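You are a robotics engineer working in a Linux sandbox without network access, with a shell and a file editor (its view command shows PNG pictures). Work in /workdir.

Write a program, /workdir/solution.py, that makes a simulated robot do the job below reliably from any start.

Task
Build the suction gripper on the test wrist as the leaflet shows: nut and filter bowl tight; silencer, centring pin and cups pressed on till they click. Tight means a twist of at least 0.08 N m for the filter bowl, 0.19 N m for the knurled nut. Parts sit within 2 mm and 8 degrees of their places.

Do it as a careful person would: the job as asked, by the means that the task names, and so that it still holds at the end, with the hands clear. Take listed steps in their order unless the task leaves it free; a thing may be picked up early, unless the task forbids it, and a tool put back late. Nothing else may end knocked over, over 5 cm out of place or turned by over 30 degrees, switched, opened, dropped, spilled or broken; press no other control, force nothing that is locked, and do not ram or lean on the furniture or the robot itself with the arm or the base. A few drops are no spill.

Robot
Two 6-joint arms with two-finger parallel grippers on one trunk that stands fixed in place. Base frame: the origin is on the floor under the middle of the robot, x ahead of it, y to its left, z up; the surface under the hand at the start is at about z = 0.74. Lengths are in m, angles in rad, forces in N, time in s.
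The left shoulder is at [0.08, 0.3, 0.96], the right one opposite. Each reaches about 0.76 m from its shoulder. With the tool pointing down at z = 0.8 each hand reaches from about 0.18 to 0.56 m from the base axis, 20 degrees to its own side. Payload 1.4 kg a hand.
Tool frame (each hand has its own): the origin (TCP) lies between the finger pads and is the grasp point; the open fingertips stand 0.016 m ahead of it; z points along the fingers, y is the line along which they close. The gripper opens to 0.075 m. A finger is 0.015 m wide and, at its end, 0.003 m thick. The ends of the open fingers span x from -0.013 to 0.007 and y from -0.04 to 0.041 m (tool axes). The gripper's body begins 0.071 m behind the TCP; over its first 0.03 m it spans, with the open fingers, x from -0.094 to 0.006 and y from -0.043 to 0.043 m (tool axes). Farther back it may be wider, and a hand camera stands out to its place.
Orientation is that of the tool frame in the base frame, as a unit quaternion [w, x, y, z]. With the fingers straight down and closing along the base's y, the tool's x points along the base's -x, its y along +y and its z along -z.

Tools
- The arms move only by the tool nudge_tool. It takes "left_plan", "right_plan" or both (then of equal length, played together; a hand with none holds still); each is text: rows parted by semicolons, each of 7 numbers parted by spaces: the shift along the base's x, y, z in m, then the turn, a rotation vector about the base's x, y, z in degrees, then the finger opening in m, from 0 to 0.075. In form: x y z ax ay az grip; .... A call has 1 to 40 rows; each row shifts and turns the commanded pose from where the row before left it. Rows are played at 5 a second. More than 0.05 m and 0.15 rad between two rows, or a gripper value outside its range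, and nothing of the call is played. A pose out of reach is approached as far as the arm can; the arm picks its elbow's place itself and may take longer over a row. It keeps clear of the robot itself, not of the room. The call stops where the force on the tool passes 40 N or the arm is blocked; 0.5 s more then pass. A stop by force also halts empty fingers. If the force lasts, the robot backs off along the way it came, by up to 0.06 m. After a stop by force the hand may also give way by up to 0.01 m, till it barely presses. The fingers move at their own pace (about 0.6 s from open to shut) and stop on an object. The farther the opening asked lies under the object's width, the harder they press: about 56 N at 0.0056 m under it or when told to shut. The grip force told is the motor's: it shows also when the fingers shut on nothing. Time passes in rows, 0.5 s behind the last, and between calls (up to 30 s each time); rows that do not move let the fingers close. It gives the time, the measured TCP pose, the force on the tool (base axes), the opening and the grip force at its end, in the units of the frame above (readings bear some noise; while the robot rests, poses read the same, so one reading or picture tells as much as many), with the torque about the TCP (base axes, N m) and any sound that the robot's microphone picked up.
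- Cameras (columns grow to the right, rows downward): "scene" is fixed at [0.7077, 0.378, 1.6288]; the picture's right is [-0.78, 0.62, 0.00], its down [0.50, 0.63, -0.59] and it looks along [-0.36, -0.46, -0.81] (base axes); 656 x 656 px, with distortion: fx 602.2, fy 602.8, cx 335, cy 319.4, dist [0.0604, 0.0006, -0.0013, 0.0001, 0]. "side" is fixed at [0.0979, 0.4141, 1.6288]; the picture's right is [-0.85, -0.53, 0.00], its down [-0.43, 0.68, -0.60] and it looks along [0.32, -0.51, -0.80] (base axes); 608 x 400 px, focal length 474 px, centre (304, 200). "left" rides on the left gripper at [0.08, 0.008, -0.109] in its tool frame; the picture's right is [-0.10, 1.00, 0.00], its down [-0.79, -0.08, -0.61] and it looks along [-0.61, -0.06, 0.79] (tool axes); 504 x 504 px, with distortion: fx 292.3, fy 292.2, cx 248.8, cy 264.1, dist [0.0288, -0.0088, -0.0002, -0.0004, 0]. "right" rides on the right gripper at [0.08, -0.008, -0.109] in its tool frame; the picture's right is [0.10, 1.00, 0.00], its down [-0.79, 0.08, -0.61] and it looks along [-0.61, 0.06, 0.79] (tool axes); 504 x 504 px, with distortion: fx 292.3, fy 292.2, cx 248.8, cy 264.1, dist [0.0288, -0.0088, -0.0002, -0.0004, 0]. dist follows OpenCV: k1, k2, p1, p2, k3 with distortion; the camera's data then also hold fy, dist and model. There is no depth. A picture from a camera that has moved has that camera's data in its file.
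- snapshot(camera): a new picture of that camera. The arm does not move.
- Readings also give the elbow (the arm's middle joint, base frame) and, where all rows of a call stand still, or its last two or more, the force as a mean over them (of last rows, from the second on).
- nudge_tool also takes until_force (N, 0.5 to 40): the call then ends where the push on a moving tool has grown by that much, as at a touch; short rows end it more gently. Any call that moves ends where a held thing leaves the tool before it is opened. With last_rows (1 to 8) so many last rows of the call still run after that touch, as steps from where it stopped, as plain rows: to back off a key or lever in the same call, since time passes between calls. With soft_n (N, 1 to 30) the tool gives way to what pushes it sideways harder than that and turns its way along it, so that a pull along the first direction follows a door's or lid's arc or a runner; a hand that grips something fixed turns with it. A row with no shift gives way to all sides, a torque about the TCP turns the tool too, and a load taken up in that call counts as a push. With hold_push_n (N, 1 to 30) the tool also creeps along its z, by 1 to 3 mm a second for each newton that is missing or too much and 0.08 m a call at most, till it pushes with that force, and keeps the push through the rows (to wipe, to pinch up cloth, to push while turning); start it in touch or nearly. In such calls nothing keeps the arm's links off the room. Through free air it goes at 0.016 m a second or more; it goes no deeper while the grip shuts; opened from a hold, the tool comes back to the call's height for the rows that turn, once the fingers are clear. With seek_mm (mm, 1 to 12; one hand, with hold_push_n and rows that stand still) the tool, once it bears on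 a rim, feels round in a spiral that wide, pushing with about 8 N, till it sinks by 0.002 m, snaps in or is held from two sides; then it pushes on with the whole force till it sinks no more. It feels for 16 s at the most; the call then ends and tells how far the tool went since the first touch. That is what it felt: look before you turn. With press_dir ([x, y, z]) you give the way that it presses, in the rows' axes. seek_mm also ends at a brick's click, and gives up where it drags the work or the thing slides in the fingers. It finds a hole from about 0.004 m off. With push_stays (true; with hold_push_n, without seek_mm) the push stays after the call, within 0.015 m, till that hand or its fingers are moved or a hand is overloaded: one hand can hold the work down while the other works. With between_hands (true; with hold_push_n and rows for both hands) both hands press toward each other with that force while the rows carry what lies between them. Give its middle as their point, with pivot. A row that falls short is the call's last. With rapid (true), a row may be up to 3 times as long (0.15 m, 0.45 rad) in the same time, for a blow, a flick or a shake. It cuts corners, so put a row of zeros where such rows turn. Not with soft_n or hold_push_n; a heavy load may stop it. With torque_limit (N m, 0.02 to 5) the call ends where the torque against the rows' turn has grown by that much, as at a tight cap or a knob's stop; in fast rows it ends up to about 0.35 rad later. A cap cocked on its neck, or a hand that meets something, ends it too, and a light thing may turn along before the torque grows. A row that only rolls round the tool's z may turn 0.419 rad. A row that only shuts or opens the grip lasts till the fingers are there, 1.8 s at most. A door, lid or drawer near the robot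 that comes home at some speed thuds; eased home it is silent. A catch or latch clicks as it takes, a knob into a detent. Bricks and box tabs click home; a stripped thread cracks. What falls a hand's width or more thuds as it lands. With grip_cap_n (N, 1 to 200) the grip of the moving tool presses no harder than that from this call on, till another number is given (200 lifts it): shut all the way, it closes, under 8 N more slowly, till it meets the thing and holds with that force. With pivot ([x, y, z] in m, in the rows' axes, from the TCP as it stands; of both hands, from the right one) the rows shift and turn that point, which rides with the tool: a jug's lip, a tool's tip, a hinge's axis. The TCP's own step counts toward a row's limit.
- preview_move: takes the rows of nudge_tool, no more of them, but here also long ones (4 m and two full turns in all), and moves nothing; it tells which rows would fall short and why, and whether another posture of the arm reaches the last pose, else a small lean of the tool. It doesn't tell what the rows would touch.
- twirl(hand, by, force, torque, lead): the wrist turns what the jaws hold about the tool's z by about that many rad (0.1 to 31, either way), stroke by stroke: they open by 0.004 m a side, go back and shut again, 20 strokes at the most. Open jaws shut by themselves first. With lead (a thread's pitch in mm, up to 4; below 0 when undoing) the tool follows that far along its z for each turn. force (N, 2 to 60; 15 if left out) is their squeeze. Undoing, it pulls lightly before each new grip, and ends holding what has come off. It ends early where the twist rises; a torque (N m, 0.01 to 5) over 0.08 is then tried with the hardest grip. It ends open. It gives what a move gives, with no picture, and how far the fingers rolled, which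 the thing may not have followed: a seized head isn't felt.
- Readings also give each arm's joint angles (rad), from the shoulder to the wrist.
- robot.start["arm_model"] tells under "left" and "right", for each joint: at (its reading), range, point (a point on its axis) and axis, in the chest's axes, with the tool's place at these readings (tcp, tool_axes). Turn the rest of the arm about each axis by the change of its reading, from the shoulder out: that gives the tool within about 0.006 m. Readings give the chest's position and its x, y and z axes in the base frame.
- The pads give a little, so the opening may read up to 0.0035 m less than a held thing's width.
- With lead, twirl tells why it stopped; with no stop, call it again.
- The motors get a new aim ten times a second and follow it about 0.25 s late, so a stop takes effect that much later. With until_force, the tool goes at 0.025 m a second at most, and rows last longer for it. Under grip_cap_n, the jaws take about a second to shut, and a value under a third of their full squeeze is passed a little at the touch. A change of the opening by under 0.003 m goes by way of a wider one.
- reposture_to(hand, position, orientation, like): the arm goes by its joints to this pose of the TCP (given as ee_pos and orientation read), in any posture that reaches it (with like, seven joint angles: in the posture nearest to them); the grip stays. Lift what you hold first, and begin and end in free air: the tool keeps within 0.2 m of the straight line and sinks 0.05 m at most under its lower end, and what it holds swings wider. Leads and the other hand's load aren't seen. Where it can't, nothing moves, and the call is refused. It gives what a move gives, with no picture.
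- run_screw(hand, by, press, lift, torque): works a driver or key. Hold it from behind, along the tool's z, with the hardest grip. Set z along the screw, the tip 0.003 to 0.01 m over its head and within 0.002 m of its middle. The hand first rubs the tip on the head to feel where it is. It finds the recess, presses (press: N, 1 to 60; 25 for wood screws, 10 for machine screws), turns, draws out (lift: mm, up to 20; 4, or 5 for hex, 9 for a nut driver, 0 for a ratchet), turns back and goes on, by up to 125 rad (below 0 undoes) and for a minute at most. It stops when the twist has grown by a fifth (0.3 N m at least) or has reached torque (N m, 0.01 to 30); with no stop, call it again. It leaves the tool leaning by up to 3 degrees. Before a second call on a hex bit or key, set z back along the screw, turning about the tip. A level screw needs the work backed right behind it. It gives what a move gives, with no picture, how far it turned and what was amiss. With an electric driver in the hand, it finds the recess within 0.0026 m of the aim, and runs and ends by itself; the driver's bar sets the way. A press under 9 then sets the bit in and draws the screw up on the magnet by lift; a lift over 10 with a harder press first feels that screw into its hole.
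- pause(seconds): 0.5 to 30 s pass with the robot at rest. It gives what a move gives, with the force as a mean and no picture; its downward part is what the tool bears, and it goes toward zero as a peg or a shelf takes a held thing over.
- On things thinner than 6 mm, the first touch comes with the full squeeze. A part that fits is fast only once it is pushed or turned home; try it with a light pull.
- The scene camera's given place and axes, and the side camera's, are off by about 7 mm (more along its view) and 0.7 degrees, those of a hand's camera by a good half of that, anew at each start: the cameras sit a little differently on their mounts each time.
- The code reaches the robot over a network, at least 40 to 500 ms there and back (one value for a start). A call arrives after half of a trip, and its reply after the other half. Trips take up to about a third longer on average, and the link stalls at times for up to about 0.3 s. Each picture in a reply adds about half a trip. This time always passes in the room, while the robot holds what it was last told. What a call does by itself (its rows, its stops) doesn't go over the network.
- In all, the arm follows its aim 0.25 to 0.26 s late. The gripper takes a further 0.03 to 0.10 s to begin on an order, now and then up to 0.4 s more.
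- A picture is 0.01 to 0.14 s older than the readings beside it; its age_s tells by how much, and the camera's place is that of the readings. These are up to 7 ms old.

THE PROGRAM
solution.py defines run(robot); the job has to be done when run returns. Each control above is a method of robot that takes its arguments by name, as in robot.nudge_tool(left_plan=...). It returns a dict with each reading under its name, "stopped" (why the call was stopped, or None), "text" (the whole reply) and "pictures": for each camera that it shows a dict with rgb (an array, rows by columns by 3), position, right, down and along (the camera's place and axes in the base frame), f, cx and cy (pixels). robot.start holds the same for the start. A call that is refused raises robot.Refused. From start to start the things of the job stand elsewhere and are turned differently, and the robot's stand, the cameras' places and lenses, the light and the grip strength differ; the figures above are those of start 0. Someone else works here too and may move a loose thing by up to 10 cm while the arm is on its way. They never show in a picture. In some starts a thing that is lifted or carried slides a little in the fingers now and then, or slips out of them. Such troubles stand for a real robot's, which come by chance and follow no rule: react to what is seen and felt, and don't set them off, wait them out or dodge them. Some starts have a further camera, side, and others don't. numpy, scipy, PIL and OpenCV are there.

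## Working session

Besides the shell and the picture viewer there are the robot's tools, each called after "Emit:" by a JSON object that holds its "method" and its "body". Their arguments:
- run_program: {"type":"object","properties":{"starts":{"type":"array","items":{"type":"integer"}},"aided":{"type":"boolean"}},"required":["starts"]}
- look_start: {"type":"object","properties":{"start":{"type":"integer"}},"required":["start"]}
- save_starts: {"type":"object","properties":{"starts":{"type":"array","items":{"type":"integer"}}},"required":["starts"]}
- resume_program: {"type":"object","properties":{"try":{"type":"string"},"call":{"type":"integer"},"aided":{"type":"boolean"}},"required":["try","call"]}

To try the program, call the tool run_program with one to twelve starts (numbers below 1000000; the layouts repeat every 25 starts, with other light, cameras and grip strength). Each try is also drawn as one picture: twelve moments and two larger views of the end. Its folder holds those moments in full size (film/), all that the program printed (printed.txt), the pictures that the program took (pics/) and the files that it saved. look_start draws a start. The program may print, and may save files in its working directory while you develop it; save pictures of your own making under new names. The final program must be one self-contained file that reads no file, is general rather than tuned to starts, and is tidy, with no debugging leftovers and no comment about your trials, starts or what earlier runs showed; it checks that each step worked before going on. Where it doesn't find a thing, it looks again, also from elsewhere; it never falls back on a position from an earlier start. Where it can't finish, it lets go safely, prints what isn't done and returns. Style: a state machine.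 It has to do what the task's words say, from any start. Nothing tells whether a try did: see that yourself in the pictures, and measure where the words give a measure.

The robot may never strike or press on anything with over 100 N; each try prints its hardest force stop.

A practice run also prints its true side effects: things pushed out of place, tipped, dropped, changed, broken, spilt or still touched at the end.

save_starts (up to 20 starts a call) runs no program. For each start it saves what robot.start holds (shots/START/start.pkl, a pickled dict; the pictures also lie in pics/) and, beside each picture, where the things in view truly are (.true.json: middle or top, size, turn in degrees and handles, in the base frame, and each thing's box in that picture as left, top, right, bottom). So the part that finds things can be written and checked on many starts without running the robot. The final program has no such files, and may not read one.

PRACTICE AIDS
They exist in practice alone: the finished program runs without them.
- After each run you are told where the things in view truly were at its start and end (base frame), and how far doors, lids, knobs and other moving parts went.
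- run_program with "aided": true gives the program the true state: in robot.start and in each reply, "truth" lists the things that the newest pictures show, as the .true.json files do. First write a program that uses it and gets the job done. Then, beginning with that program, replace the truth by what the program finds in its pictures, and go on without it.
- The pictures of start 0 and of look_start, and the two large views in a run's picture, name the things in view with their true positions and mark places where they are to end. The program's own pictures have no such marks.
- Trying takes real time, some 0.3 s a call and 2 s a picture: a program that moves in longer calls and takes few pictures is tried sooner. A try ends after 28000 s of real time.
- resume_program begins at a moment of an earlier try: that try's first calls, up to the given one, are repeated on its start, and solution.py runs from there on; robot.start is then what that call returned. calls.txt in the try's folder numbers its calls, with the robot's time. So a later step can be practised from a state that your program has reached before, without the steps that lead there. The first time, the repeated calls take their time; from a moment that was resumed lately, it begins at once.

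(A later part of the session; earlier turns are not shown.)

```bash
cd /workdir && cat src/25_parts.py src/30_picture.py
```

```text
# ---------------------------------------------------------------- the parts, the fixtures and the hand

MAT = 1.2
SQUARE = np.array([(1, 1), (-1, 1), (-1, -1), (1, -1)])
STEM_PLACES = 25.46 * SQUARE
COUPLING_PINS = [(-20, 0), (14, 0)]
EJECTOR_PINS = [(0, -12), (0, 12)]
FILTER_PLACE, NOZZLE_PLACE, DOWEL_PLACE = (-56, 0), (56, 0), (0, -20)


def wrist_shape(foot):
    plate = SQUARE * (55, 49.85)
    shape = Shape().outline(plate, 7.6).outline(plate, foot, 0.5).prism(plate, 0, 7.6)
    for corner in SQUARE * (47, 41.9):
        shape.turned([(3.9, 7.6, 0), (3.9, 10.9)], corner)
    shape.turned([(33, 7.6), (33, 14.6, 0), (35.1, 14.6), (35.1, 22.8), (35.1, 46.3), (31.4, 46.3, 0), (31.4, 55)])
    shape.turned([(3.93, 55), (3.93, 112.4), (3.93, 142.4, 0), (3.1, 145.2)])
    return shape.turned([(2.83, 55), (2.83, 62.7)], DOWEL_PLACE)


def rack_shape(foot):
    shape = Shape().outline(SQUARE * (100, 17), 15).prism(SQUARE * (100, 17), 0, 16)
    shape.outline(SQUARE * (113, 18), 3, 0.5).prism(SQUARE * (115, 18), 0, 7)
    for k in range(-2, 3):
        shape.ring(5.2, 15, (40 * k, 0), 2)
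    return shape


def coupling_shape(foot):
    shape = Shape().turned([(27.8, foot), (27.8, 12)]).ring(4, 12).ring(3, 12, DOWEL_PLACE)
    for place in COUPLING_PINS:
        shape.turned([(3, 12), (3, 19)], place)
    return shape


def ejector_shape(foot):
    outline = rounded_box(72, 18, 7.9)
    shape = Shape().outline(outline, 22).outline(outline, foot, 0.5).prism(outline, 0, 22)
    shape.ring(3.9, 22).ring(5.9, 22, NOZZLE_PLACE)
    for place in COUPLING_PINS:
        shape.ring(2.95, 22, place)
    for place in EJECTOR_PINS:
        shape.turned([(2.5, 22), (2.5, 29)], place)
    return shape.turned([(11, 22), (11, 27.5), (2.75, 27.5), (2.75, 43.8)], FILTER_PLACE)


def cross_shape(foot, height, bore):
    arc = np.linspace(-np.pi / 4, 3 * np.pi / 4, 11)
    arm = np.vstack([(21.1, 6.96), np.c_[np.cos(arc), np.sin(arc)] * 10 + STEM_PLACES[0], (6.96, 21.1)])
    arms = [arm @ rotation(UP * k * np.pi / 2)[:2, :2].T for k in range(4)]
    shape = Shape().outline(np.vstack(arms), height).outline(np.vstack(arms), foot, 0.5).ring(4, height)
    shape.prism(np.vstack([arm[[0, -1]] for arm in arms]), 0, height)
    for arm, place in zip(arms, STEM_PLACES):
        shape.prism(arm[[0, 1, 3, 5, 7, 9, 11, 12]], 0, height).ring(bore, height, place)
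    return shape


def manifold_shape(foot):
    return cross_shape(foot, 12, 4.9).ring(2.5, 12, EJECTOR_PINS[0]).ring(2.5, 12, EJECTOR_PINS[1])


def round_shape(profile, bore=None):
    def build(foot):
        shape = Shape().turned([(profile[0][0], foot)] + profile)
        return shape.ring(*bore) if bore else shape
    return build


class Kind:
    """A sort of part: its model, where the pads take it (width, heights) and after what turn it looks the same."""

    def __init__(self, name, build, width=0, heights=(), period=0.0, count=1, square=0.0):
        self.name, self.period, self.count, self.square = name, period, count, square
        self.standing, self.shape = build(MAT).done(), build(0).done()
        self.width, self.heights = width * MM, np.array(heights) * MM


WRIST = Kind("test wrist", wrist_shape, period=2 * np.pi)
RACK = Kind("rack", rack_shape, period=np.pi)
COUPLING = Kind("coupling", coupling_shape, 56, [2.5], 2 * np.pi)
EJECTOR = Kind("ejector body", ejector_shape, 36, [6], 2 * np.pi, square=np.pi)
MANIFOLD = Kind("manifold", manifold_shape, 42.2, [2.5], np.pi, square=np.pi / 2)
KEEPER = Kind("keeper plate", lambda foot: cross_shape(foot, 8, 6), 42.2, [1.8], np.pi / 2, square=np.pi / 2)
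ELEMENT = Kind("filter element", round_shape([(7.5, 20)], (2.9, 20)), 15, [6])
CARTRIDGE = Kind("nozzle cartridge", round_shape([(5.4, 25, 0), (5.7, 25), (5.7, 29.4)]), 11.4, [19])
BOWL = Kind("filter bowl", round_shape([(14.3, 32.7)]), 28.6, [14])
SILENCER = Kind("silencer", round_shape([(9.65, 27.9)]), 19.3, [11])
STEM = Kind("cup stem", round_shape([(4.6, 10.5, 0), (7.8, 10.5, 0.5), (7.8, 13.6), (5.95, 13.6, 0), (5.95, 35),
                                     (3.46, 35, 0), (3.46, 44.3)]), 12, [21], count=4)
NUT = Kind("knurled nut", round_shape([(8.5, 10.8, 0), (12, 10.8), (12, 22)], (4, 22)), 24, [10])
PIN = Kind("centring pin", round_shape([(7.4, 12.2), (3, 12.2, 0), (3, 20.4, 0), (0.9, 24)]), 14.8, [2.5])
CUP = Kind("suction cup", round_shape([(8, 9.1, 0), (13, 12.4), (9.7, 16, 0), (13.85, 22.4)]), 27, [8], count=4)
PARTS = [COUPLING, EJECTOR, ELEMENT, CARTRIDGE, BOWL, SILENCER, MANIFOLD, STEM, KEEPER, NUT, CUP, PIN]

FINGER_Z = np.array([16, 12, 7, 1, -6, -14, -24, -36, -48, -60])
FINGER_FAR = np.array([-4.4, -8.2, -12.7, -17.9, -22.3, -27.5, -33.8, -41.7, -50, -58])
FINGER_NEAR = np.interp(FINGER_Z, [0, 16], [8.3, 6.1])
FINGER_THICK = np.array([2.6, 3, 3.3, 3.6, 4.7, 6.2, 10.5, 15.5, 20.5, 27])


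@functools.lru_cache(64)
def hand_shape(opening, camera=True):
    """The gripper in the tool frame, for an opening in mm."""
    shape = Shape()
    far, near = np.c_[FINGER_FAR, 0 * FINGER_Z, FINGER_Z], np.c_[FINGER_NEAR, FINGER_THICK, FINGER_Z]
    corners = np.stack([far, far + near * (0, 1, 0), near, near * (1, 0, 1)], 1)
    for side in (-1, 1):
        outline = (np.vstack([far[7::-1], near[0] * (1, 0, 1), near[:9]]) + (0, opening / 2, 0)) * (1, side, 1)
        for a, b in zip(outline, outline[1:]):
            shape.line(a, b, pitch=1.5)
        for rows in ([0, 3, 5], [5, 9]):
            shape.lump((corners[rows].reshape(-1, 3) + (0, opening / 2, 0)) * (1, side, 1))
    shape.prism(SQUARE * (10, 54) + (-6, 0), -75, -61).prism(SQUARE * (51, 44) + (-44, 0), -190, -70)
    if camera:
        shape.prism(SQUARE * (21, 20) + (86, 0), -138, -100).prism(SQUARE * (35, 12) + (35, 0), -130, -104)
    return shape.done()
# ---------------------------------------------------------------- pictures and model fitting

class Picture:
    """One camera picture. Points are given in the camera's frame: right, down, along."""

    def __init__(self, data):
        self.rgb = np.asarray(data["rgb"])
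        self.pose = frame(data["position"], Rotation.from_matrix(
            np.array([data["right"], data["down"], data["along"]], float).T).as_matrix())
        self.focal = np.array([data["f"], data.get("fy", data["f"])], float)
        self.centre = np.array([data["cx"], data["cy"]], float) - PIXEL_ORIGIN
        self.dist = np.array(data.get("dist", np.zeros(5)), float)
        self.extent = np.array(self.rgb.shape[1::-1])
        light = np.log(self.rgb.astype(np.float32) + 25)
        grey = light.mean(2, keepdims=True)
        self.tones = cv2.GaussianBlur(grey + 2.0 * (light - grey), (0, 0), 0.6)

    def project(self, points):
        depth = np.maximum(points[..., 2], 1e-3)
        x, y = np.clip(points[..., 0] / depth, -1.6, 1.6), np.clip(points[..., 1] / depth, -1.6, 1.6)
        k1, k2, p1, p2, k3 = self.dist
        r2 = x * x + y * y
        gain = 1 + r2 * (k1 + r2 * (k2 + r2 * k3))
        return np.stack([x * gain + 2 * p1 * x * y + p2 * (r2 + 2 * x * x),
                         y * gain + p1 * (r2 + 2 * y * y) + 2 * p2 * x * y], -1) * self.focal + self.centre

    def rays(self, pixels):
        matrix = np.array([[self.focal[0], 0, self.centre[0]], [0, self.focal[1], self.centre[1]], [0, 0, 1]])
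        flat = cv2.undistortPoints(np.array(pixels, float).reshape(-1, 1, 2), matrix, self.dist).reshape(-1, 2)
        return unit(np.c_[flat, np.ones(len(flat))])

    def shows(self, points, border=3):
        pixels = self.project(points)
        return (points[..., 2] > 0.02) & (pixels > border).all(-1) & (pixels < self.extent - 1 - border).all(-1)

    def sample(self, pixels, image=None):
        pixels = pixels.astype(np.float32)
        return cv2.remap(self.tones if image is None else image, pixels[..., 0], pixels[..., 1],
                         cv2.INTER_CUBIC, borderMode=cv2.BORDER_REPLICATE)

    def contrast(self, pixels, normals, offsets):
        """How fast the colour changes across each edge point, at evenly spaced offsets along its normal."""
        pitch = offsets[1] - offsets[0]
        offsets = np.r_[offsets[0] - pitch, offsets, offsets[-1] + pitch]
        line = pixels[:, None] + offsets[None, :, None] * normals[:, None]
        along = normals[:, None, ::-1] * (1, -1)
        tones = sum(self.sample(line + k * along) for k in (-1, 0, 1)) / 3
        return np.linalg.norm(tones[:, 2:] - tones[:, :-2], axis=2) / (2 * pitch)


def visible_edges(picture, pose, bodies, screens=()):
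    """Edge points of bodies (shape, pose in the model) that show with the model at pose in the camera.

    screens are further bodies (shape, pose in the camera) that may stand in the way.
    """
    eye = inverse(pose)[:3, 3]
    rows = []
    for shape, place in bodies:
        points, tangents, weights = shape.outline_from(apply(inverse(place), eye))
        rows.append(np.c_[apply(place, points), tangents @ place[:3, :3].T, weights])
    rows = np.vstack(rows)
    keep = (rows[:, 6] > 0) & picture.shows(apply(pose, rows[:, :3]))
    covers = [(shape, place, -0.15 * MM) for shape, place in bodies]
    covers += [(shape, inverse(pose) @ place, 0.8 * MM) for shape, place in screens]
    for shape, place, margin in covers:
        back = inverse(place)
        keep[keep] = ~shape.hides(apply(back, eye), apply(back, rows[keep, :3]), margin)
    return rows[:, :3], rows[:, 3:6], rows[:, 6] * keep


def edge_pixels(picture, pose, points, tangents):
    pixels = picture.project(apply(pose, points))
    along = unit(picture.project(apply(pose, points + 0.1 * MM * tangents)) - pixels)
    return pixels, along[:, ::-1] * (1, -1)


def nearest_edges(picture, pixels, normals, width):
    """Offset of the likeliest colour edge near each pixel, and how far it can be trusted (0 to 1)."""
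    offsets = np.arange(-np.ceil(2.5 * width + 1), np.ceil(2.5 * width + 1) + 0.1, 0.5)
    contrast = picture.contrast(pixels, normals, offsets)
    inner = contrast[:, 1:-1]
    peak = (inner >= contrast[:, :-2]) & (inner > contrast[:, 2:])
    strength = inner ** 2 / (inner ** 2 + FAINT_EDGE ** 2)
    score = peak * strength * inner ** 0.3 * np.exp(-0.5 * (offsets[1:-1] / (1.3 * width)) ** 2)
    best, row = score.argmax(1), np.arange(len(pixels))
    before, here, after = (contrast[row, best + k] for k in range(3))
    fraction = np.clip((before - after) / np.minimum(2 * (before - 2 * here + after), -1e-9), -0.5, 0.5)
    return offsets[best + 1] + 0.5 * fraction, (peak * strength)[row, best]


def edge_maps(picture):
    """For each of eight directions, how much each pixel looks like an edge with that normal."""
    if not hasattr(picture, "maps"):
        gx, gy = (cv2.Sobel(picture.tones, cv2.CV_32F, *order) / 8 for order in ((1, 0), (0, 1)))
        xx, xy, yy = (gx * gx).sum(2), (gx * gy).sum(2), (gy * gy).sum(2)
        norm = xx + yy + FAINT_EDGE ** 2
        picture.maps = [cv2.GaussianBlur(np.maximum((xx - yy) * np.cos(a) + 2 * xy * np.sin(a), -0.3 * norm) / norm,
                                         (0, 0), 0.8).astype(np.float32) for a in np.arange(8) * np.pi / 4]
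    return picture.maps


def shift_scores(picture, pixels, normals, weights, reach):
    """How well the edge points fit the picture for each whole shift of up to reach pixels."""
    maps = edge_maps(picture)
    scores = np.zeros((2 * reach + 1, 2 * reach + 1), np.float32)
    bins = np.round(np.arctan2(normals[:, 1], normals[:, 0]) * 8 / np.pi).astype(int) % 8
    for (u, v), k, weight in zip(np.round(pixels).astype(int) - reach, bins, weights):
        patch = maps[k][max(v, 0):v + 2 * reach + 1, max(u, 0):u + 2 * reach + 1]
        scores[max(-v, 0):, max(-u, 0):][:patch.shape[0], :patch.shape[1]] += np.float32(weight) * patch
    return scores / max(weights.sum(), 1e-9)


def pixel_rates(picture, pose, points):
    """How the pixels of the model's points move with a small step of the model: (n, 2, 6)."""
    seen = apply(pose, points)
    pixels = picture.project(seen)
    rates = np.stack([picture.project(seen + 1e-5 * axis) - pixels for axis in pose[:3, :3].T], -1) / 1e-5
    return np.concatenate([rates, np.cross(points[:, None], rates)], -1)


class Fit:
    """A model's pose in a camera, refined on the picture's edges from a guess of known covariance."""

    def __init__(self, picture, bodies, guess, covariance, screens=(), start=None, widths=(2.5, 1.5, 1.0, 0.7)):
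        prior = np.linalg.inv(covariance)
        self.pose = guess if start is None else start
        self.info, self.covariance = np.zeros((6, 6)), covariance
        self.support, self.count = 0.0, 0.0
        for width in widths:
            points, tangents, weights = visible_edges(picture, self.pose, bodies, screens)
            points, tangents, weights = (a[weights > 0] for a in (points, tangents, weights))
            if len(points) < 8:
                break
            pixels, normals = edge_pixels(picture, self.pose, points, tangents)
            offsets, trust = nearest_edges(picture, pixels, normals, width)
            rates = np.einsum("ni,nij->nj", normals, pixel_rates(picture, self.pose, points))
            pull = step_between(self.pose, guess)
            step = np.zeros(6)
            for _ in range(5):
                agree = 1 / (1 + ((offsets - rates @ step) / (0.7 * width)) ** 2) ** 1.5
                weight = weights * trust * agree / max(EDGE_NOISE, width) ** 2
                self.info = rates.T @ (weight[:, None] * rates)
                step = np.linalg.solve(self.info + prior, rates.T @ (weight * offsets) + prior @ pull)
            self.pose = nudged(self.pose, step)
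            self.covariance = np.linalg.inv(self.info + prior)
            self.count = weights.sum()
            self.support = (weights * trust * agree).sum() / self.count
        miss = step_between(self.pose, guess)
        self.surprise = miss @ prior @ miss


def likely_starts(picture, bodies, guess, covariance, screens=(), most=2):
    """Poses near the guess at which the model's edges best meet the picture's: a grid over the steps that change the
    model's look, and for each of them all the shifts of the whole."""
    points, tangents, weights = visible_edges(picture, guess, bodies, screens)
    keep = np.flatnonzero(weights > 0)
    if len(keep) < 8:
        return [guess]
    keep = keep[::len(keep) // 200 + 1]
    pixels, normals = edge_pixels(picture, guess, points[keep], tangents[keep])
    rates, weights = pixel_rates(picture, guess, points[keep]), weights[keep]
    rate = np.average(rates, axis=0, weights=weights)
    blur = rate @ covariance @ rate.T + 0.5 * np.eye(2)
    gain = covariance @ rate.T @ np.linalg.inv(blur)
    rest = np.linalg.cholesky(covariance - gain @ rate @ covariance)
    _, warps, ways = np.linalg.svd(np.einsum("ni,nij->nj", normals, rates) @ rest / np.sqrt(len(keep)), False)
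    grids = [np.linspace(-2.4, 2.4, 2 * count + 1) * (count > 0) for count in np.minimum(warps[:3] * 1.2, 3).astype(int)]
    reach = int(np.clip(3.5 * np.sqrt(blur.diagonal().max()), 4, 70))
    shifts = np.stack(np.meshgrid(*[np.arange(-reach, reach + 1)] * 2), -1)
    far = np.einsum("...i,ij,...j", shifts, np.linalg.inv(blur), shifts).astype(np.float32)
    steps, scores = [], []
    for amounts in sorted(itertools.product(*grids), key=np.linalg.norm)[:45]:
        steps.append(rest @ ways[:3].T @ amounts)
        scores.append(shift_scores(picture, pixels + rates @ steps[-1], normals, weights, reach)
                      - 0.005 * (far + float(np.dot(amounts, amounts))))
    best, scores = np.argmax(scores, axis=0), np.max(scores, axis=0)
    peaks = np.flatnonzero(scores == cv2.dilate(scores, np.ones((5, 5))))
    peaks = peaks[np.argsort(-scores.flat[peaks])[:most]]
    return [nudged(guess, steps[best.flat[k]] + gain @ shifts.reshape(-1, 2)[k]) for k in peaks]


def find(picture, bodies, guess, covariance, screens=(), most=2, widths=(2.0, 1.3, 1.0, 0.8)):
    fits = [Fit(picture, bodies, guess, covariance, screens, start, widths)
            for start in likely_starts(picture, bodies, guess, covariance, screens, most)]
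    return max(fits, key=lambda fit: fit.support - 0.002 * fit.surprise)
```

```bash
cd /workdir && cat src/40_kinematics.py src/50_world.py src/60_arm.py
```

```text
# ---------------------------------------------------------------- kinematics

REAL_JOINTS = [0, 1, 3, 4, 5, 6]
MIDDLE = np.array([0, 0, 0, 0, np.pi / 2, 0])
TOOL_DOWN = np.array([0, 0.46, 1.64, 1.04, np.pi / 2, 0])


def turn_about(axis, angles):
    """Rotation matrices about x (0), y (1) or z (2), one for each angle."""
    matrix = np.zeros(np.shape(angles) + (3, 3))
    a, b = (axis + 1) % 3, (axis + 2) % 3
    matrix[..., axis, axis] = 1
    matrix[..., a, a] = matrix[..., b, b] = np.cos(angles)
    matrix[..., b, a] = np.sin(angles)
    matrix[..., a, b] = -matrix[..., b, a]
    return matrix


class Chain:
    """An arm's geometry: a swivel, three pitch joints, a side swing and a roll. All methods take batches."""

    def __init__(self, start, side):
        model = start["arm_model"][side]
        chest = frame(start["chest position"], np.array(start["chest axes"], float).T)
        mirror = np.sign(-model["axis"][0][2]) ** np.array([1, 0, 0, 0, 1, 1])
        at = (np.array(model["at"])[REAL_JOINTS] - MIDDLE) * mirror + MIDDLE
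        points = apply(chest, np.array(model["point"])[REAL_JOINTS])
        axes = unit(np.array(model["axis"])[REAL_JOINTS] @ chest[:3, :3].T)
        tool = chest @ frame(model["tcp"], np.array(model["tool_axes"]).T)
        self.limits = np.sort((np.array(model["range"])[REAL_JOINTS].T - MIDDLE) * mirror + MIDDLE, axis=0).T
        self.root = np.r_[points[0, :2], points[1, 2]]
        self.offset = np.linalg.norm(points[1] - self.root)
        wrist = points[4] + axes[4] * ((points[5] - points[4]) @ axes[4])
        links = np.diff(np.vstack([points[1:4], wrist]), axis=0)
        self.lengths = np.linalg.norm(links, axis=1)
        level = links @ turn_about(2, -at[0])
        self.bends = wrap(np.arctan2(level[:, 0], level[:, 2]) - np.cumsum(at[1:4])) * (1, 1, 0)
        self.wrist = apply(inverse(tool), wrist) * (1, 0, 1)

    def forward(self, joints):
        """Tool pose, and a point on and the direction of each joint's axis."""
        swivel = turn_about(2, -joints[..., 0])
        pitches = np.cumsum(joints[..., 1:4], -1) + self.bends
        points = [np.broadcast_to(self.root, swivel[..., 0].shape), self.root + self.offset * swivel[..., 0]]
        for k, length in enumerate(self.lengths):
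            pitch = pitches[..., k, None]
            points.append(points[-1] + length * (np.sin(pitch) * swivel[..., 0] + np.cos(pitch) * UP))
        pitched = swivel @ turn_about(1, pitches[..., 2])
        axes = pitched @ turn_about(0, np.pi / 2 - joints[..., 4]) @ turn_about(2, -joints[..., 5])
        pose = np.zeros(axes.shape[:-2] + (4, 4))
        pose[..., :3, :3], pose[..., :3, 3], pose[..., 3, 3] = axes, points[-1] - axes @ self.wrist, 1
        directions = [-swivel[..., 2]] + [swivel[..., 1]] * 3 + [-pitched[..., 0], -axes[..., 2]]
        return pose, np.stack(points + points[-1:], -2), np.stack(directions, -2)

    def pose(self, joints):
        return self.forward(joints)[0]

    def rates(self, joints, point=None):
        """Shift of the point (the TCP if none) and turn of the tool for each joint, in base axes: (6, 6)."""
        pose, points, directions = self.forward(joints)
        return np.c_[np.cross(directions, (pose[:3, 3] if point is None else point) - points), directions].T

    def solve(self, pose, offsets=0.0):
        """Joints, less offsets, for a tool pose, and the room (rad) left to their limits and to a straight elbow."""
        axes = pose[..., :3, :3]
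        wrist = pose[..., :3, 3] + axes @ self.wrist - self.root
        swivel = -np.arctan2(wrist[..., 1], wrist[..., 0])
        axes = turn_about(2, swivel) @ axes
        swing = np.arccos(np.clip(-axes[..., 1, 2], -1, 1))
        pitch = np.arctan2(axes[..., 0, 2], axes[..., 2, 2]) % (2 * np.pi)
        roll = np.arctan2(-(rest := np.swapaxes(turn_about(1, pitch) @ turn_about(0, np.pi / 2 - swing), -1, -2)
                            @ axes)[..., 1, 0], rest[..., 0, 0])
        upper, lower, last = self.lengths
        out = np.hypot(wrist[..., 0], wrist[..., 1]) - self.offset - last * np.sin(pitch)
        up = wrist[..., 2] - last * np.cos(pitch)
        stretch = (out ** 2 + up ** 2 - upper ** 2 - lower ** 2) / (2 * upper * lower)
        bend = np.arccos(np.clip(stretch, -1, 1))
        shoulder = np.arctan2(out, up) - np.arctan2(lower * np.sin(bend), upper + lower * np.cos(bend))
        sums = np.stack([shoulder, shoulder + bend, pitch], -1) - self.bends
        joints = np.concatenate([swivel[..., None], np.diff(sums, prepend=0), np.stack([swing, roll], -1)], -1)
        joints = joints - offsets
        room = np.minimum(joints - self.limits[:, 0], self.limits[:, 1] - joints).min(-1)
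        return joints, np.minimum(room, 0.5 * (bend - 0.3) - np.maximum(stretch - 1, 0))
# ---------------------------------------------------------------- the world model

FIT_FLOOR = spread(0.12, 0.15)
SIZE_ERROR = 0.001


class World:
    """One Kalman filter over the errors of both arms, of their cameras and of every known thing's pose."""

    def __init__(self):
        self.covariance = np.zeros((0, 0))
        self.nodes = []
        self.table = Body(self, None, None, frame(UP * TABLE), spread((0, 0, 2), 0))

    def join(self, node, covariance):
        node.states = slice(len(self.covariance), len(self.covariance) + len(covariance))
        self.covariance = block_diag(self.covariance, covariance)
        self.nodes.append(node)

    def things(self):
        return [node for node in self.nodes if getattr(node, "kind", None) and node.known]

    def relation(self, body, viewer):
        """The body's pose as seen from the viewer, and how the filter's states move it."""
        pose = body.pose
        return inverse(viewer.pose) @ pose, adjoint(inverse(pose)) @ (body.rates() - viewer.rates())

    def expect(self, body, viewer):
        """The body's pose in a camera, and the covariance with which a fit will scatter round it."""
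        pose, rates = self.relation(body, viewer)
        middle = body.shape.middle
        ray = middle - inverse(pose)[:3, 3]
        depth = np.r_[ray * np.linalg.norm(ray) * SIZE_ERROR / body.shape.size, 0, 0, 0]
        return pose, rates @ self.covariance @ rates.T + FIT_FLOOR + np.outer(depth, depth)

    def learn(self, body, viewer, fit):
        """Takes in a fit that began from what expect gave."""
        pose, rates = self.relation(body, viewer)
        before = self.expect(body, viewer)[1]
        gain = self.covariance @ rates.T @ np.linalg.inv(before)
        self.correct(gain @ step_between(pose, fit.pose), gain @ (before - fit.covariance) @ gain.T)

    def measure(self, rates, miss, noise):
        """Takes in that some mix of the states is off by miss."""
        gain = self.covariance @ rates.T @ np.linalg.inv(rates @ self.covariance @ rates.T + noise)
        self.correct(gain @ miss, gain @ rates @ self.covariance)

    def correct(self, step, certainty):
        self.covariance = self.covariance - (certainty + certainty.T) / 2
        for node in self.nodes:
            node.correct(step[node.states])

    def transform(self, node, rates, noise):
        """Makes the node's errors a mix of the present states, plus fresh noise."""
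        self.covariance[node.states] = rates @ self.covariance
        self.covariance[:, node.states] = self.covariance @ rates.T
        self.covariance[node.states, node.states] += noise

    def own(self, node):
        return np.eye(len(self.covariance))[node.states]


class Body:
    """A frame that rides on a parent: the table, a hand or the test wrist."""

    def __init__(self, world, kind, parent, local, covariance):
        self.world, self.kind, self.parent, self.local = world, kind, parent, local
        self.known, self.seat = True, None
        world.join(self, covariance)

    @property
    def pose(self):
        return self.parent.pose @ self.local if self.parent else self.local

    @property
    def shape(self):
        standing = self.parent is self.world.table and lean_of(self.local) < 0.3
        return self.kind.standing if standing else self.kind.shape

    def rates(self):
        rates = self.parent.rates() if self.parent else np.zeros((6, len(self.world.covariance)))
        rates[:, self.states] += adjoint(self.pose)
        return rates

    def correct(self, step):
        self.local = nudged(self.local, step)

    def hand_over(self, parent, noise):
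        """From now on the body rides on another parent."""
        self.local, rates = self.world.relation(self, parent)
        self.parent = parent
        self.world.transform(self, rates, noise)

    def put(self, parent, local, covariance):
        """Forgets what was known of the body's pose."""
        self.parent, self.local, self.known = parent, local, True
        self.world.transform(self, 0 * self.world.own(self), covariance)

    def doubt(self, noise):
        self.world.covariance[self.states, self.states] += noise


class Hand:
    """The true tool frame. The arm's stand is a little off, and each joint lies off its reading by an offset, a slack
    that changes as it moves, play that trails its last motion or follows the hand's weight, and sag."""

    SLACK = np.array([0.08, 0.08, 0.08, 0.07, 0.07, 0.08]) * DEG
    USUAL = np.array([[0, 0.35, 0.1, 0, 0, 0.5], [0] * 6, [-0.11, -0.02, -0.01, -0.07, -0.08, -0.09],
                      [0, 0, 0, 0.03, 0.16, 0], [0, 0.33, 0, 0.34, 0.6, 0]]) * DEG
    DOUBT = np.array([[0.8, 0.4, 0.6, 2.6, 2.1, 2.8], SLACK / DEG, [0.04, 0.03, 0.03, 0.04, 0.04, 0.05],
                      [0, 0, 0, 0.05, 0.05, 0], [0, 0.2, 0.15, 0.2, 0.25, 0]]) * DEG
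    PLAY = 0.004

    def __init__(self, world, chain, joints):
        self.world, self.chain, self.joints = world, chain, TOOL_DOWN
        self.errors, self.play, self.shape = self.USUAL.copy(), np.zeros(6), None
        self.stand = Body(world, None, None, frame(chain.root, rotation((0, -0.85 * DEG, 0))),
                          spread((10, 2.5, 3), (0.2, 0.35, 0.01)))
        world.join(self, np.diag(self.DOUBT.ravel() ** 2))
        self.correct(np.zeros(self.errors.size))
        tool = frame(self.pose[:3, 3])
        world.measure((adjoint(inverse(tool)) @ self.rates())[:3], chain.pose(TOOL_DOWN)[:3, 3] - tool[:3, 3],
                      np.eye(3) * (4 * MM) ** 2)
        self.move(joints)

    def causes(self, joints, play):
        pose, points, directions = self.chain.forward(joints)
        levers = -np.cross(directions, apply(pose, (-0.04, 0, -0.1)) - points)[:, 2]
        return np.array([np.ones(6), np.ones(6), play, np.tanh(levers / 0.01), levers / (1, 0.4, 0.3, 0.1, 0.1, 1)])

    def play_after(self, joints):
        return np.clip(self.play + 2 * (joints - self.joints) / self.PLAY, -1, 1)

    def bend(self, joints):
        """How far the joints will lie off their readings once they have gone straight to these."""
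        return (self.causes(joints, self.play_after(joints)) * self.errors).sum(0)

    def poses_at(self, joints):
        """About where the tool is for each of many readings."""
        return self.askew @ self.chain.pose(joints + self.bent)

    def solve(self, poses):
        """About what readings belong to each of many tool poses, and the room that they leave."""
        return self.chain.solve(inverse(self.askew) @ poses, self.bent)

    def joints_for(self, pose):
        exact = self.chain.solve(inverse(self.askew) @ pose)[0]
        return exact - self.bend(exact - self.bend(exact - self.bent))

    def move(self, joints):
        keep = np.ones(self.errors.shape)
        keep[1] = np.exp(-np.abs(joints - self.joints).sum() - 10 * np.minimum(np.abs(joints - self.joints), 0.01))
        noise = np.zeros(self.errors.shape)
        noise[1] = (1 - keep[1] ** 2) * self.SLACK ** 2
        self.world.transform(self, keep.reshape(-1, 1) * self.world.own(self), np.diag(noise.ravel()))
        self.play, self.joints, self.errors = self.play_after(joints), joints, self.errors * keep
        self.correct(np.zeros(self.errors.size))

    def strain(self, amount):
        """Forgets the slack: a load has bent the arm, or has let it go."""
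        keep, noise = np.ones(self.errors.shape), np.zeros(self.errors.shape)
        keep[1], noise[1] = 0, (amount * self.SLACK) ** 2
        self.world.transform(self, keep.reshape(-1, 1) * self.world.own(self), np.diag(noise.ravel()))
        self.correct((self.errors * (keep - 1)).ravel())

    def rates(self):
        twists = adjoint(self.askew) @ self.chain.rates(self.joints + self.bent, np.zeros(3))
        rates = self.stand.rates()
        rates[:, self.states] = np.hstack([twists * cause for cause in self.causes(self.joints, self.play)])
        return rates

    def correct(self, step):
        self.errors = self.errors + step.reshape(self.errors.shape)
        self.askew, self.bent = self.stand.pose @ frame(-self.chain.root), self.bend(self.joints)
        self.pose = self.poses_at(self.joints)
# ---------------------------------------------------------------- driving an arm

WIDE_OPEN = 0.075
STIFFNESS = np.array([80.0, 80.0, 80.0, 10.0, 10.0, 10.0])
JOINT_JUMP = 0.004


def read_pose(reply, side):
    w, x, y, z = reply[side + "_orientation"]
    return frame(reply[side + "_ee_pos"], Rotation.from_quat([x, y, z, w]).as_matrix())


def base_step(pose, other):
    """Shift and turn from one pose to the other, in base axes."""
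    return np.r_[other[:3, 3] - pose[:3, 3], rotation_vector(other[:3, :3] @ pose[:3, :3].T)]


def eased(rows):
    even = np.arange(1, rows + 1) / rows
    return (1 - np.cos(np.pi * even)) * 0.35 + 0.3 * even


class Friction:
    """For each joint, the middle and half the width of the band within which its aim doesn't move it."""

    def __init__(self):
        self.band = np.c_[[0, -3, -3, 0, 0, 0], [7, 23, 14, 18, 13, 13]] * 0.001
        self.covariance = np.tile(np.diag([0.005, 0.004]) ** 2, (6, 1, 1))

    def lead(self, signs):
        return self.band[:, 0] + signs * self.band[:, 1]

    def drift(self, amount):
        self.covariance += amount * np.diag([0.003, 0.0015]) ** 2

    def learn(self, lags, signs):
        """Takes in the lags of the joints that have just come to rest in free air."""
        for joint in np.flatnonzero(signs * (np.abs(lags - self.lead(signs)) < 0.03)):
            rates, covariance = np.array([1, signs[joint]]), self.covariance[joint]
            gain = covariance @ rates / (rates @ covariance @ rates + 0.002 ** 2)
            self.band[joint] += gain * (lags[joint] - rates @ self.band[joint])
            covariance -= np.outer(gain, rates @ covariance)
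        self.band[:, 1] = np.maximum(self.band[:, 1], 0.002)


class Arm:
    """Plays joint paths. The aim runs ahead of each moving joint by what its friction takes."""

    def __init__(self, robot, world, side):
        self.robot, self.side, self.chain = robot, side, Chain(robot.start, side)
        tool = read_pose(robot.start, side)
        self.aim = self.chain.solve(tool)[0]
        self.hand = Hand(world, self.chain, self.aim)
        self.mount = inverse(tool) @ Picture(robot.start["pictures"][side]).pose
        self.camera = Body(world, None, self.hand, self.mount, spread((2, 2.2, 4.5), 0.25))
        self.friction = Friction()
        self.grip, self.load, self.touching, self.heard = WIDE_OPEN, None, False, ""
        self.read(robot.start)

    @property
    def joints(self):
        return self.hand.joints

    def read(self, reply):
        self.reply, self.opening = reply, reply[self.side + "_opening"]
        self.heard += " ".join(line for line in reply["text"].splitlines() if line.startswith("heard"))
        self.hand.shape = hand_shape(round(self.opening / MM, 1), camera=False)
        self.hand.move(self.chain.solve(read_pose(reply, self.side))[0])
        return reply

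    def picture(self):
        picture = Picture(self.robot.snapshot(camera=self.side)["pictures"][self.side])
        self.hand.move(self.chain.solve(picture.pose @ inverse(self.mount))[0])
        return picture

    def play(self, aims, grips=None, touching=False, **options):
        """Sends the aims as rows, in as many calls as it takes."""
        rows, last = [], self.aim
        for aim, grip in zip(aims, np.broadcast_to(self.grip if grips is None else grips, len(aims))):
            step = base_step(self.chain.pose(last), self.chain.pose(aim))
            parts = int(max(np.linalg.norm(step[:3]) / 0.048, np.linalg.norm(step[3:]) / 0.145)
                        / (3 if options.get("rapid") else 1)) + 1
            rows += [np.r_[step[:3] / parts, step[3:] / parts / DEG, grip]] * parts
            last, self.grip = aim, grip
        self.aim = last
        for first in range(0, len(rows), 40):
            plan = "; ".join(" ".join(f"{value:.7f}" for value in row) for row in rows[first:first + 40])
            if self.read(self.robot.nudge_tool(**{self.side + "_plan": plan}, **options))["stopped"]:
                self.aim = self.joints
                break
        if touching or self.touching:
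            self.hand.strain(3 if touching else 1)
        self.touching = touching
        return self.reply

    def leading(self, path):
        """The aims that make the joints follow a path of readings, and the way in which each last moves."""
        aims, last, signs = [], self.joints, np.zeros(6)
        rest = np.clip(self.aim - self.joints, self.friction.lead(-1), self.friction.lead(1))
        for joints in path:
            signs = np.where(np.abs(joints - last) < 2e-5, signs, np.sign(joints - last))
            aims.append(joints + np.where(signs, self.friction.lead(signs), rest))
            last = joints
        return np.array(aims), signs

    def follow(self, path, force=0.0, touching=False, **options):
        """Moves along a path. A downward force on the load grows evenly on the way."""
        start, (aims, signs) = self.joints, self.leading(path)
        if force:
            rates = self.chain.rates(self.joints, self.load.pose[:3, 3] if self.load else None)
            aims = aims - np.outer(np.linspace(0, force, len(aims) + 1)[1:], rates[2] / STIFFNESS)
        self.play(list(aims) + [aims[-1]], touching=touching or force > 0, **options)
        self.friction.drift(min(np.abs(self.joints - start).sum(), 1) + 0.05)
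        if not self.touching and not self.reply["stopped"]:
            ran = signs * (self.joints - np.vstack([start, path])[-7:][0]) > JOINT_JUMP
            self.friction.learn(self.aim - self.joints, signs * ran)

    def legs(self, stations, speed=1.0):
        """Rows of joints that pass the stations, slowing at each."""
        path, last = [], self.joints
        for station in stations:
            poses = self.chain.pose(np.linspace(last, station, 5))
            steps = np.array([base_step(a, b) for a, b in zip(poses, poses[1:])])
            length = max(np.linalg.norm(steps[:, :3], axis=1).sum() / 0.032,
                         np.linalg.norm(steps[:, 3:], axis=1).sum() / 0.1, np.abs(station - last).max() / 0.13)
            path += list(last + eased(int(length / speed) + 2)[:, None] * (station - last))
            last = station
        return path

    def line(self, pose, pace=0.012):
        """Rows of joints that take the tool straight to the pose."""
        start = self.hand.pose
        step = base_step(start, pose)
        shares = eased(int(max(np.linalg.norm(step[:3]) / pace, np.linalg.norm(step[3:]) / (5 * pace))) + 2)
        poses = np.array([frame(start[:3, 3] + s * step[:3], rotation(s * step[3:]) @ start[:3, :3]) for s in shares])
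        joints, room = self.hand.solve(poses)
        if room[-1] < 0.01:
            raise Trouble("a place is out of reach")
        return list(joints + shares[:, None] * (self.hand.joints_for(pose) - joints[-1]))

    def inch(self, step, rows=3, **options):
        """Moves some joints by a small step and leaves the others alone."""
        signs = np.sign(step)
        edge = self.joints + self.friction.lead(signs)
        edge = np.where(signs * (edge - self.aim) > 0, edge, self.aim)
        self.play([edge + step * min(k / rows, 1) for k in range(rows + 2)], **options)

    def miss(self, pose, point):
        """Shift of a point of the tool and turn that are still needed to reach the pose, in base axes."""
        return np.r_[apply(pose, point) - apply(self.hand.pose, point), base_step(self.hand.pose, pose)[3:]]

    def trim(self, pose, point, allowed, tries=4):
        """Brings a point of the tool to its place within the allowed errors, with as few joints as will do it."""
        for _ in range(tries):
            miss = self.miss(pose, point) / allowed
            if np.linalg.norm(miss) < 1:
                return True
            rates = self.chain.rates(self.joints, apply(self.hand.pose, point)) / allowed[:, None]
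            choices = []
            for used in list(itertools.product((0, 1), repeat=6))[1:]:
                step = np.linalg.lstsq(rates * used, miss, rcond=1e-6)[0] * used
                scatter = np.where(np.abs(step) < JOINT_JUMP, 0.6, 0.4) * JOINT_JUMP * used
                choices.append((((miss - rates @ step) ** 2).sum() + ((rates * scatter) ** 2).sum(), step))
            step = min(choices, key=lambda choice: choice[0])[1]
            self.inch(step - (self.hand.bend(self.joints + 2 * step) - self.hand.bent) * (step != 0))
        return np.linalg.norm(self.miss(pose, point) / allowed) < 1

    def relax(self, opening=None):
        """Takes all strain out of the arm, then moves the fingers."""
        aim = self.joints + self.friction.lead(0)
        self.play([self.aim + share * (aim - self.aim) for share in (0.5, 1, 1)])
        if opening is not None:
            self.set_grip(opening)

    def set_grip(self, opening, **options):
        self.play([self.aim], opening, touching=self.touching, **options)
```

```bash
cd /workdir && cat src/70_plan.py src/75_seats.py src/80_cell.py
```

```text
# ---------------------------------------------------------------- planning grasps and ways

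DOWNWARD = np.diag([-1.0, 1.0, -1.0])
PAD = np.array([-1.0, 0.0, 10.0]) * MM
JOINT_ROOM = 0.07
FINGER_GAP = 7 * MM
RELEASE_GAP = 3 * MM
HOVER = 0.04
RELAY_COST, FAR_FROM_DONE = 0.3, 8.0


def grasp_frame(kind, yaw, tilt, height):
    """The tool in a part's frame. With the part upright, the lowest corner of the fingers is at height."""
    axes = rotation(UP * yaw) @ rotation((0, -tilt, 0)) @ DOWNWARD
    tips = np.c_[[FINGER_FAR[0], FINGER_NEAR[0]], [0, 0], [FINGER_Z[0]] * 2] * MM - PAD
    return frame(UP * (height - (tips @ axes.T)[:, 2].min()) - axes @ PAD, axes)


class Obstacles:
    """What the hand and its load must keep clear of, as things stand now."""

    def __init__(self, world, wrist, without=()):
        self.table = world.table.pose[2, 3]
        self.bodies = [(body.shape, body.pose) for body in world.things()
                       if body not in without and not isinstance(body.parent, Hand)]
        self.middles = np.array([apply(pose, shape.middle) for shape, pose in self.bodies]).reshape(-1, 3)
        self.sizes = np.array([shape.size for shape, _ in self.bodies])
        self.tops = [apply(pose, shape.corners)[:, 2].max() for shape, pose in self.bodies]
        self.wrist = wrist.pose[:3, 3] if wrist else None

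    def room(self, points):
        """Distance of points from the leaflet behind the wrist and from the station beside it."""
        if self.wrist is None:
            return 1.0
        x, y, z = (points - self.wrist).T
        leaflet = np.max([0.866 * (0.17 - x) + 0.5 * z, np.abs(y - 0.015) - 0.22, z - 0.27], axis=0)
        return np.minimum(leaflet, np.maximum(0.45 - y, z - 0.08)).min()

    def gap(self, shape, pose, enough=0.02, floor=0.0):
        """Distance of the shape at this pose from the nearest obstacle. For fingertips the table is lower by floor."""
        corners = apply(pose, shape.corners)
        lowest = corners[:, 2].min()
        gap = min(enough, (corners[:, 2] + floor * (shape.corners[:, 2] > -0.02)).min() - self.table, self.room(corners))
        back = inverse(pose)
        near = shape.distance(apply(back, self.middles)) - self.sizes if self.bodies else []
        for (other, place), top, distance in zip(self.bodies, self.tops, near):
            if distance < gap and lowest - top < gap:
                gap = min(gap, shape.distance(apply(back @ place, other.skin)).min(),
                          other.distance(apply(inverse(place), corners)).min())
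        return gap


def way_gap(arm, obstacles, first, last, opening):
    """The least distance from obstacles along a straight joint move; it may be as near as at either end."""
    ends = arm.chain.pose(np.array([first, last]))
    count = int(np.linalg.norm(base_step(*ends) * (1, 1, 1, 0.13, 0.13, 0.13)) / 0.014) + 3
    gaps = []
    for pose in arm.hand.poses_at(np.linspace(first, last, count)):
        gaps.append(obstacles.gap(hand_shape(round(opening / MM)), pose, 0.03))
        if arm.load:
            gaps[-1] = min(gaps[-1], obstacles.gap(arm.load.kind.shape, pose @ arm.load.local, 0.03))
    return np.array(gaps)


def find_way(arm, obstacles, goal, opening):
    """Joint stations that lead to the goal clear of everything, by as short a detour as will do."""
    def detours(joints):
        pose = arm.chain.pose(joints)
        inward = unit((arm.chain.root - pose[:3, 3]) * (1, 1, 0))
        found = [(0.0, joints)]
        for lift, pull in itertools.product((0.03, 0.06, 0.1, 0.14, 0.19, 0.24), (0, 0.025, 0.06, 0.12, 0.2)):
            station, room = arm.chain.solve(shifted(pose, UP * lift + inward * pull))
            if room > JOINT_ROOM:
                found.append((lift + 0.7 * pull, station))
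        return found

    @functools.lru_cache(None)
    def shortfall(first, last):
        gaps = way_gap(arm, obstacles, np.array(first), np.array(last), opening)
        wanted = np.full(len(gaps), 0.022)
        ramp = 0.002 * np.arange(len(gaps)) - 0.002
        if first == here:
            wanted = np.minimum(wanted, gaps[0] + ramp)
        if last == there:
            wanted = np.minimum(wanted, gaps[-1] + ramp[::-1])
        return max(0.0, (wanted - gaps).max())

    here, there = tuple(arm.joints), tuple(goal)
    pairs = sorted(itertools.product(detours(arm.joints), detours(goal)), key=lambda pair: pair[0][0] + pair[1][0])
    best = (np.inf, None)
    for (_, first), (_, second) in pairs:
        stations = list(dict.fromkeys([here, tuple(first), tuple(second), there]))
        legs = list(zip(stations, stations[1:]))
        worst = 0.0
        for leg in legs[:1] + legs[:0:-1]:
            if worst < best[0]:
                worst = max(worst, shortfall(*leg))
        if worst < best[0]:
            best = (worst, [np.array(station) for station in stations[1:]])
        if worst == 0:
            break
    return best


def reach_cost(arm, poses, rise):
    """What it costs the arm to take each tool pose and to rise from it; infinite where it can't."""
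    poses = np.asarray(poses)
    joints, room = arm.hand.solve(poses)
    raised = poses.copy()
    raised[..., 2, 3] += rise
    room = np.minimum(room, arm.hand.solve(raised)[1])
    cost = 0.25 * joints[..., 5] ** 2 + 0.5 * (joints[..., 4] - np.pi / 2) ** 2 + 0.04 / np.maximum(room, 0.01)
    cost = cost + 3 * np.maximum(np.abs(joints[..., 0]) - 0.9, 0)
    return np.where(room > JOINT_ROOM + 0.02, cost, np.inf)


@functools.lru_cache(None)
def grasps_of(kind):
    """Candidate grasps of a part, as tool poses in its frame, and their costs."""
    yaws = np.arange(0, 2 * np.pi - 0.1, kind.square or 15 * DEG)
    choices = list(itertools.product(yaws, range(0, 46, 5), enumerate(kind.heights)))
    return (np.array([grasp_frame(kind, yaw, tilt * DEG, height) for yaw, tilt, (_, height) in choices]),
            np.array([((tilt - 12) / 22) ** 2 + 0.3 * rank for _, tilt, (rank, _) in choices]))


def alike(kind, pose):
    """The poses that look the same as this one."""
    return np.array([pose @ frame(yaw=yaw) for yaw in np.arange(0, 2 * np.pi - 0.1, kind.period or 15 * DEG)])


def cramp(obstacles, kind, pose, gap, floor=0.012):
    """A cost for how near the hand, opened round a part, comes to other things; infinite if too near."""
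    clear = obstacles.gap(hand_shape(round((kind.width + 2 * gap) / MM)), pose, 0.01, floor)
    return (0.01 - clear) * 150 if clear > 0.001 else np.inf


class Move:
    """One carry of a part: by which arm, with what grasp and to what pose."""

    def __init__(self, cost=np.inf, arm=None, grasp=None, goal=None):
        self.cost, self.arm, self.grasp, self.goal = cost, arm, grasp, goal


def best_move(arms, obstacles, kind, start, goals, rise, extras=0.0, limit=np.inf):
    """The cheapest way to carry a part from start to one of the goals, each of which costs extras more."""
    grasps, costs = grasps_of(kind)
    totals = np.array([(costs + reach_cost(arm, start @ grasps, HOVER))[:, None] + extras
                       + reach_cost(arm, goals[None] @ grasps[:, None], rise) for arm in arms])
    taking = functools.lru_cache(None)(lambda g: cramp(obstacles, kind, start @ grasps[g], FINGER_GAP))
    best, checks = Move(limit), 0
    for index in np.argsort(totals, axis=None):
        a, g, k = np.unravel_index(index, totals.shape)
        if totals[a, g, k] >= best.cost or checks > 250:
            break
        cost = totals[a, g, k] + taking(g)
        if cost < best.cost:
            cost, checks = cost + cramp(obstacles, kind, goals[k] @ grasps[g], RELEASE_GAP), checks + 1
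        if cost < best.cost:
            best = Move(cost, arms[a], grasps[g], goals[k])
    return best


def free_spots(obstacles, kind):
    """Places on the table with room for the part, and a cost for how crowded each is."""
    x, y = np.meshgrid(np.arange(-0.21, 0.03, 0.02), np.arange(-0.32, 0.33, 0.02))
    spots = np.c_[x.ravel(), y.ravel(), 0 * x.ravel()] + np.r_[obstacles.wrist[:2], obstacles.table]
    clear = np.min([shape.distance(apply(inverse(pose), spots + UP * 0.005)) for shape, pose in obstacles.bodies], 0)
    clear -= kind.shape.radius
    return spots[clear > 0.012], 25 * np.maximum(0.045 - clear[clear > 0.012], 0)


def best_relay(arms, obstacles, kind, start, goals, rise, limit):
    """The cheapest way to set the part down elsewhere, counting in the move from there to one of the goals."""
    grasps, costs = grasps_of(kind)
    spots, crowding = free_spots(obstacles, kind)
    yaws = np.arange(0, kind.period - 0.1, 15 * DEG) if kind.period else [0.0]
    stops = np.array([frame(spot, yaw=yaw) for spot in spots for yaw in yaws])
    onward = np.full(len(stops), FAR_FROM_DONE)
    for arm in arms:
        placing = costs[:, None] + reach_cost(arm, goals[None] @ grasps[:, None], rise)
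        for g, k in enumerate(placing.argmin(1)):
            if placing[g, k] < FAR_FROM_DONE:
                cost = placing[g, k] + cramp(obstacles, kind, goals[k] @ grasps[g], RELEASE_GAP)
                onward = np.minimum(onward, cost + reach_cost(arm, stops @ grasps[g], HOVER))
    extras = onward + np.repeat(crowding, len(yaws)) + RELAY_COST
    keep = np.argsort(extras)[:500]
    keep = keep[onward[keep] < FAR_FROM_DONE]
    if not kind.period:
        turns = alike(kind, np.eye(4))[::2]
        stops, extras = (stops[keep, None] @ turns).reshape(-1, 4, 4), np.repeat(extras[keep], len(turns))
    else:
        turns = alike(kind, np.eye(4))
        stops, extras = (stops[keep, None] @ turns).reshape(-1, 4, 4), np.repeat(extras[keep], len(turns))
    return best_move(arms, obstacles, kind, start, stops, HOVER, extras, limit) if len(stops) else Move(limit)
# ---------------------------------------------------------------- the leaflet

STUD_TOP = 145


class Seat:
    """A part's place in the gripper. Heights are in mm over the foot of the test wrist: its own, and the gates, where
    its underside meets a pin or a hole's rim on the way down. base is the seat whose part tells where it lies."""

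    def __init__(self, kind, height, gates, base=None, at=(0, 0), click=False, torque=0.0):
        self.kind, self.height, self.gates = kind, height * MM, np.array(gates) * MM
        self.base, self.at, self.click, self.torque = base, np.r_[at, 0] * MM, click, torque
        self.part, self.done = None, False

    @property
    def local(self):
        base = self.base.part.local if self.base else np.eye(4)
        return frame(np.r_[apply(base, self.at)[:2], self.height], yaw=yaw_of(base))


def leaflet():
    """The seats in the order in which they are filled."""
    coupling = Seat(COUPLING, 55, [STUD_TOP, 62.7])
    ejector = Seat(EJECTOR, 67, [STUD_TOP, 74], coupling)
    element = Seat(ELEMENT, 94.5, [110.8], ejector, FILTER_PLACE)
    cartridge = Seat(CARTRIDGE, 73, [89], ejector, NOZZLE_PLACE)
    bowl = Seat(BOWL, 89, [114.5, 94.5], ejector, FILTER_PLACE, torque=0.08)
    silencer = Seat(SILENCER, 89, [102.4], cartridge, click=True)
    manifold = Seat(MANIFOLD, 89, [STUD_TOP, 96], ejector)
    stems = [Seat(STEM, 90.5, [101], manifold, place) for place in STEM_PLACES]
    keeper = Seat(KEEPER, 104, [STUD_TOP, 125.5], manifold)
    nut = Seat(NUT, 112, [STUD_TOP], torque=0.19)
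    cups = [Seat(CUP, 125.5, [134.8], stem, click=True) for stem in stems]
    pin = Seat(PIN, 135, [STUD_TOP], click=True)
    return [coupling, ejector, element, cartridge, bowl, silencer, manifold, *stems, keeper, nut, pin, *cups]
# ---------------------------------------------------------------- seeing

SEEN = 0.36


class Cell:
    """The robot at its bench, and what its hand cameras tell of the things on it."""

    def __init__(self, robot):
        self.robot, self.world = robot, World()
        self.arms = [Arm(robot, self.world, side) for side in ("left", "right")]
        self.wrist = None
        for arm in self.arms:
            self.see_fingers(arm, Picture(robot.start["pictures"][arm.side]))

    def screens(self, arm, without):
        view = inverse(arm.camera.pose)
        return [(body.shape, view @ body.pose) for body in self.world.things() + [other.hand for other in self.arms]
                if body is not without]

    def see_fingers(self, arm, picture):
        fit = find(picture, [(arm.hand.shape, np.eye(4))], *self.world.expect(arm.hand, arm.camera),
                   self.screens(arm, arm.hand), widths=(4, 2.5, 1.5, 1))
        if fit.support > 0.6:
            self.world.learn(arm.hand, arm.camera, fit)

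    def see(self, arm, picture, body, slip=None):
        """Fits a known body in the picture: True if it is there, False if not, None if the picture can't tell.

        slip is the covariance of a step that it may or may not have made.
        """
        guess, covariance = self.world.expect(body, arm.camera)
        if not picture.shows(apply(guess, body.shape.corners)).any():
            return None
        model, screens = [(body.shape, np.eye(4))], self.screens(arm, body)
        fit = find(picture, model, guess, covariance, screens)
        if slip is not None:
            other = find(picture, model, guess, covariance + slip, screens, most=3)
            if other.support > max(fit.support + 0.06, SEEN) and other.count > 0.7 * fit.count:
                body.doubt(slip)
                fit = other
        body.fit = fit
        if fit.count < 30:
            return None
        if fit.support < SEEN or fit.surprise > 30:
            return False
        self.world.learn(body, arm.camera, fit)
        return True

    def look(self, arm, part=None, slip=None, also=()):
        """Takes a picture and fits the landmarks in it, then the part. Tells of the part as see does."""
        picture = arm.picture()
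        marks = [body for body in self.world.things() if body is not part and body.kind is not RACK
                 and (body.parent is self.world.table or body.kind.width > 0.03 and body.seat or body in also)]
        self.seen = {body: self.see(arm, picture, body) for body in sorted(marks, key=lambda body: -body.shape.size)}
        if part:
            self.seen[part] = self.see(arm, picture, part, slip)
        self.last_picture = picture
        return self.seen.get(part)
```

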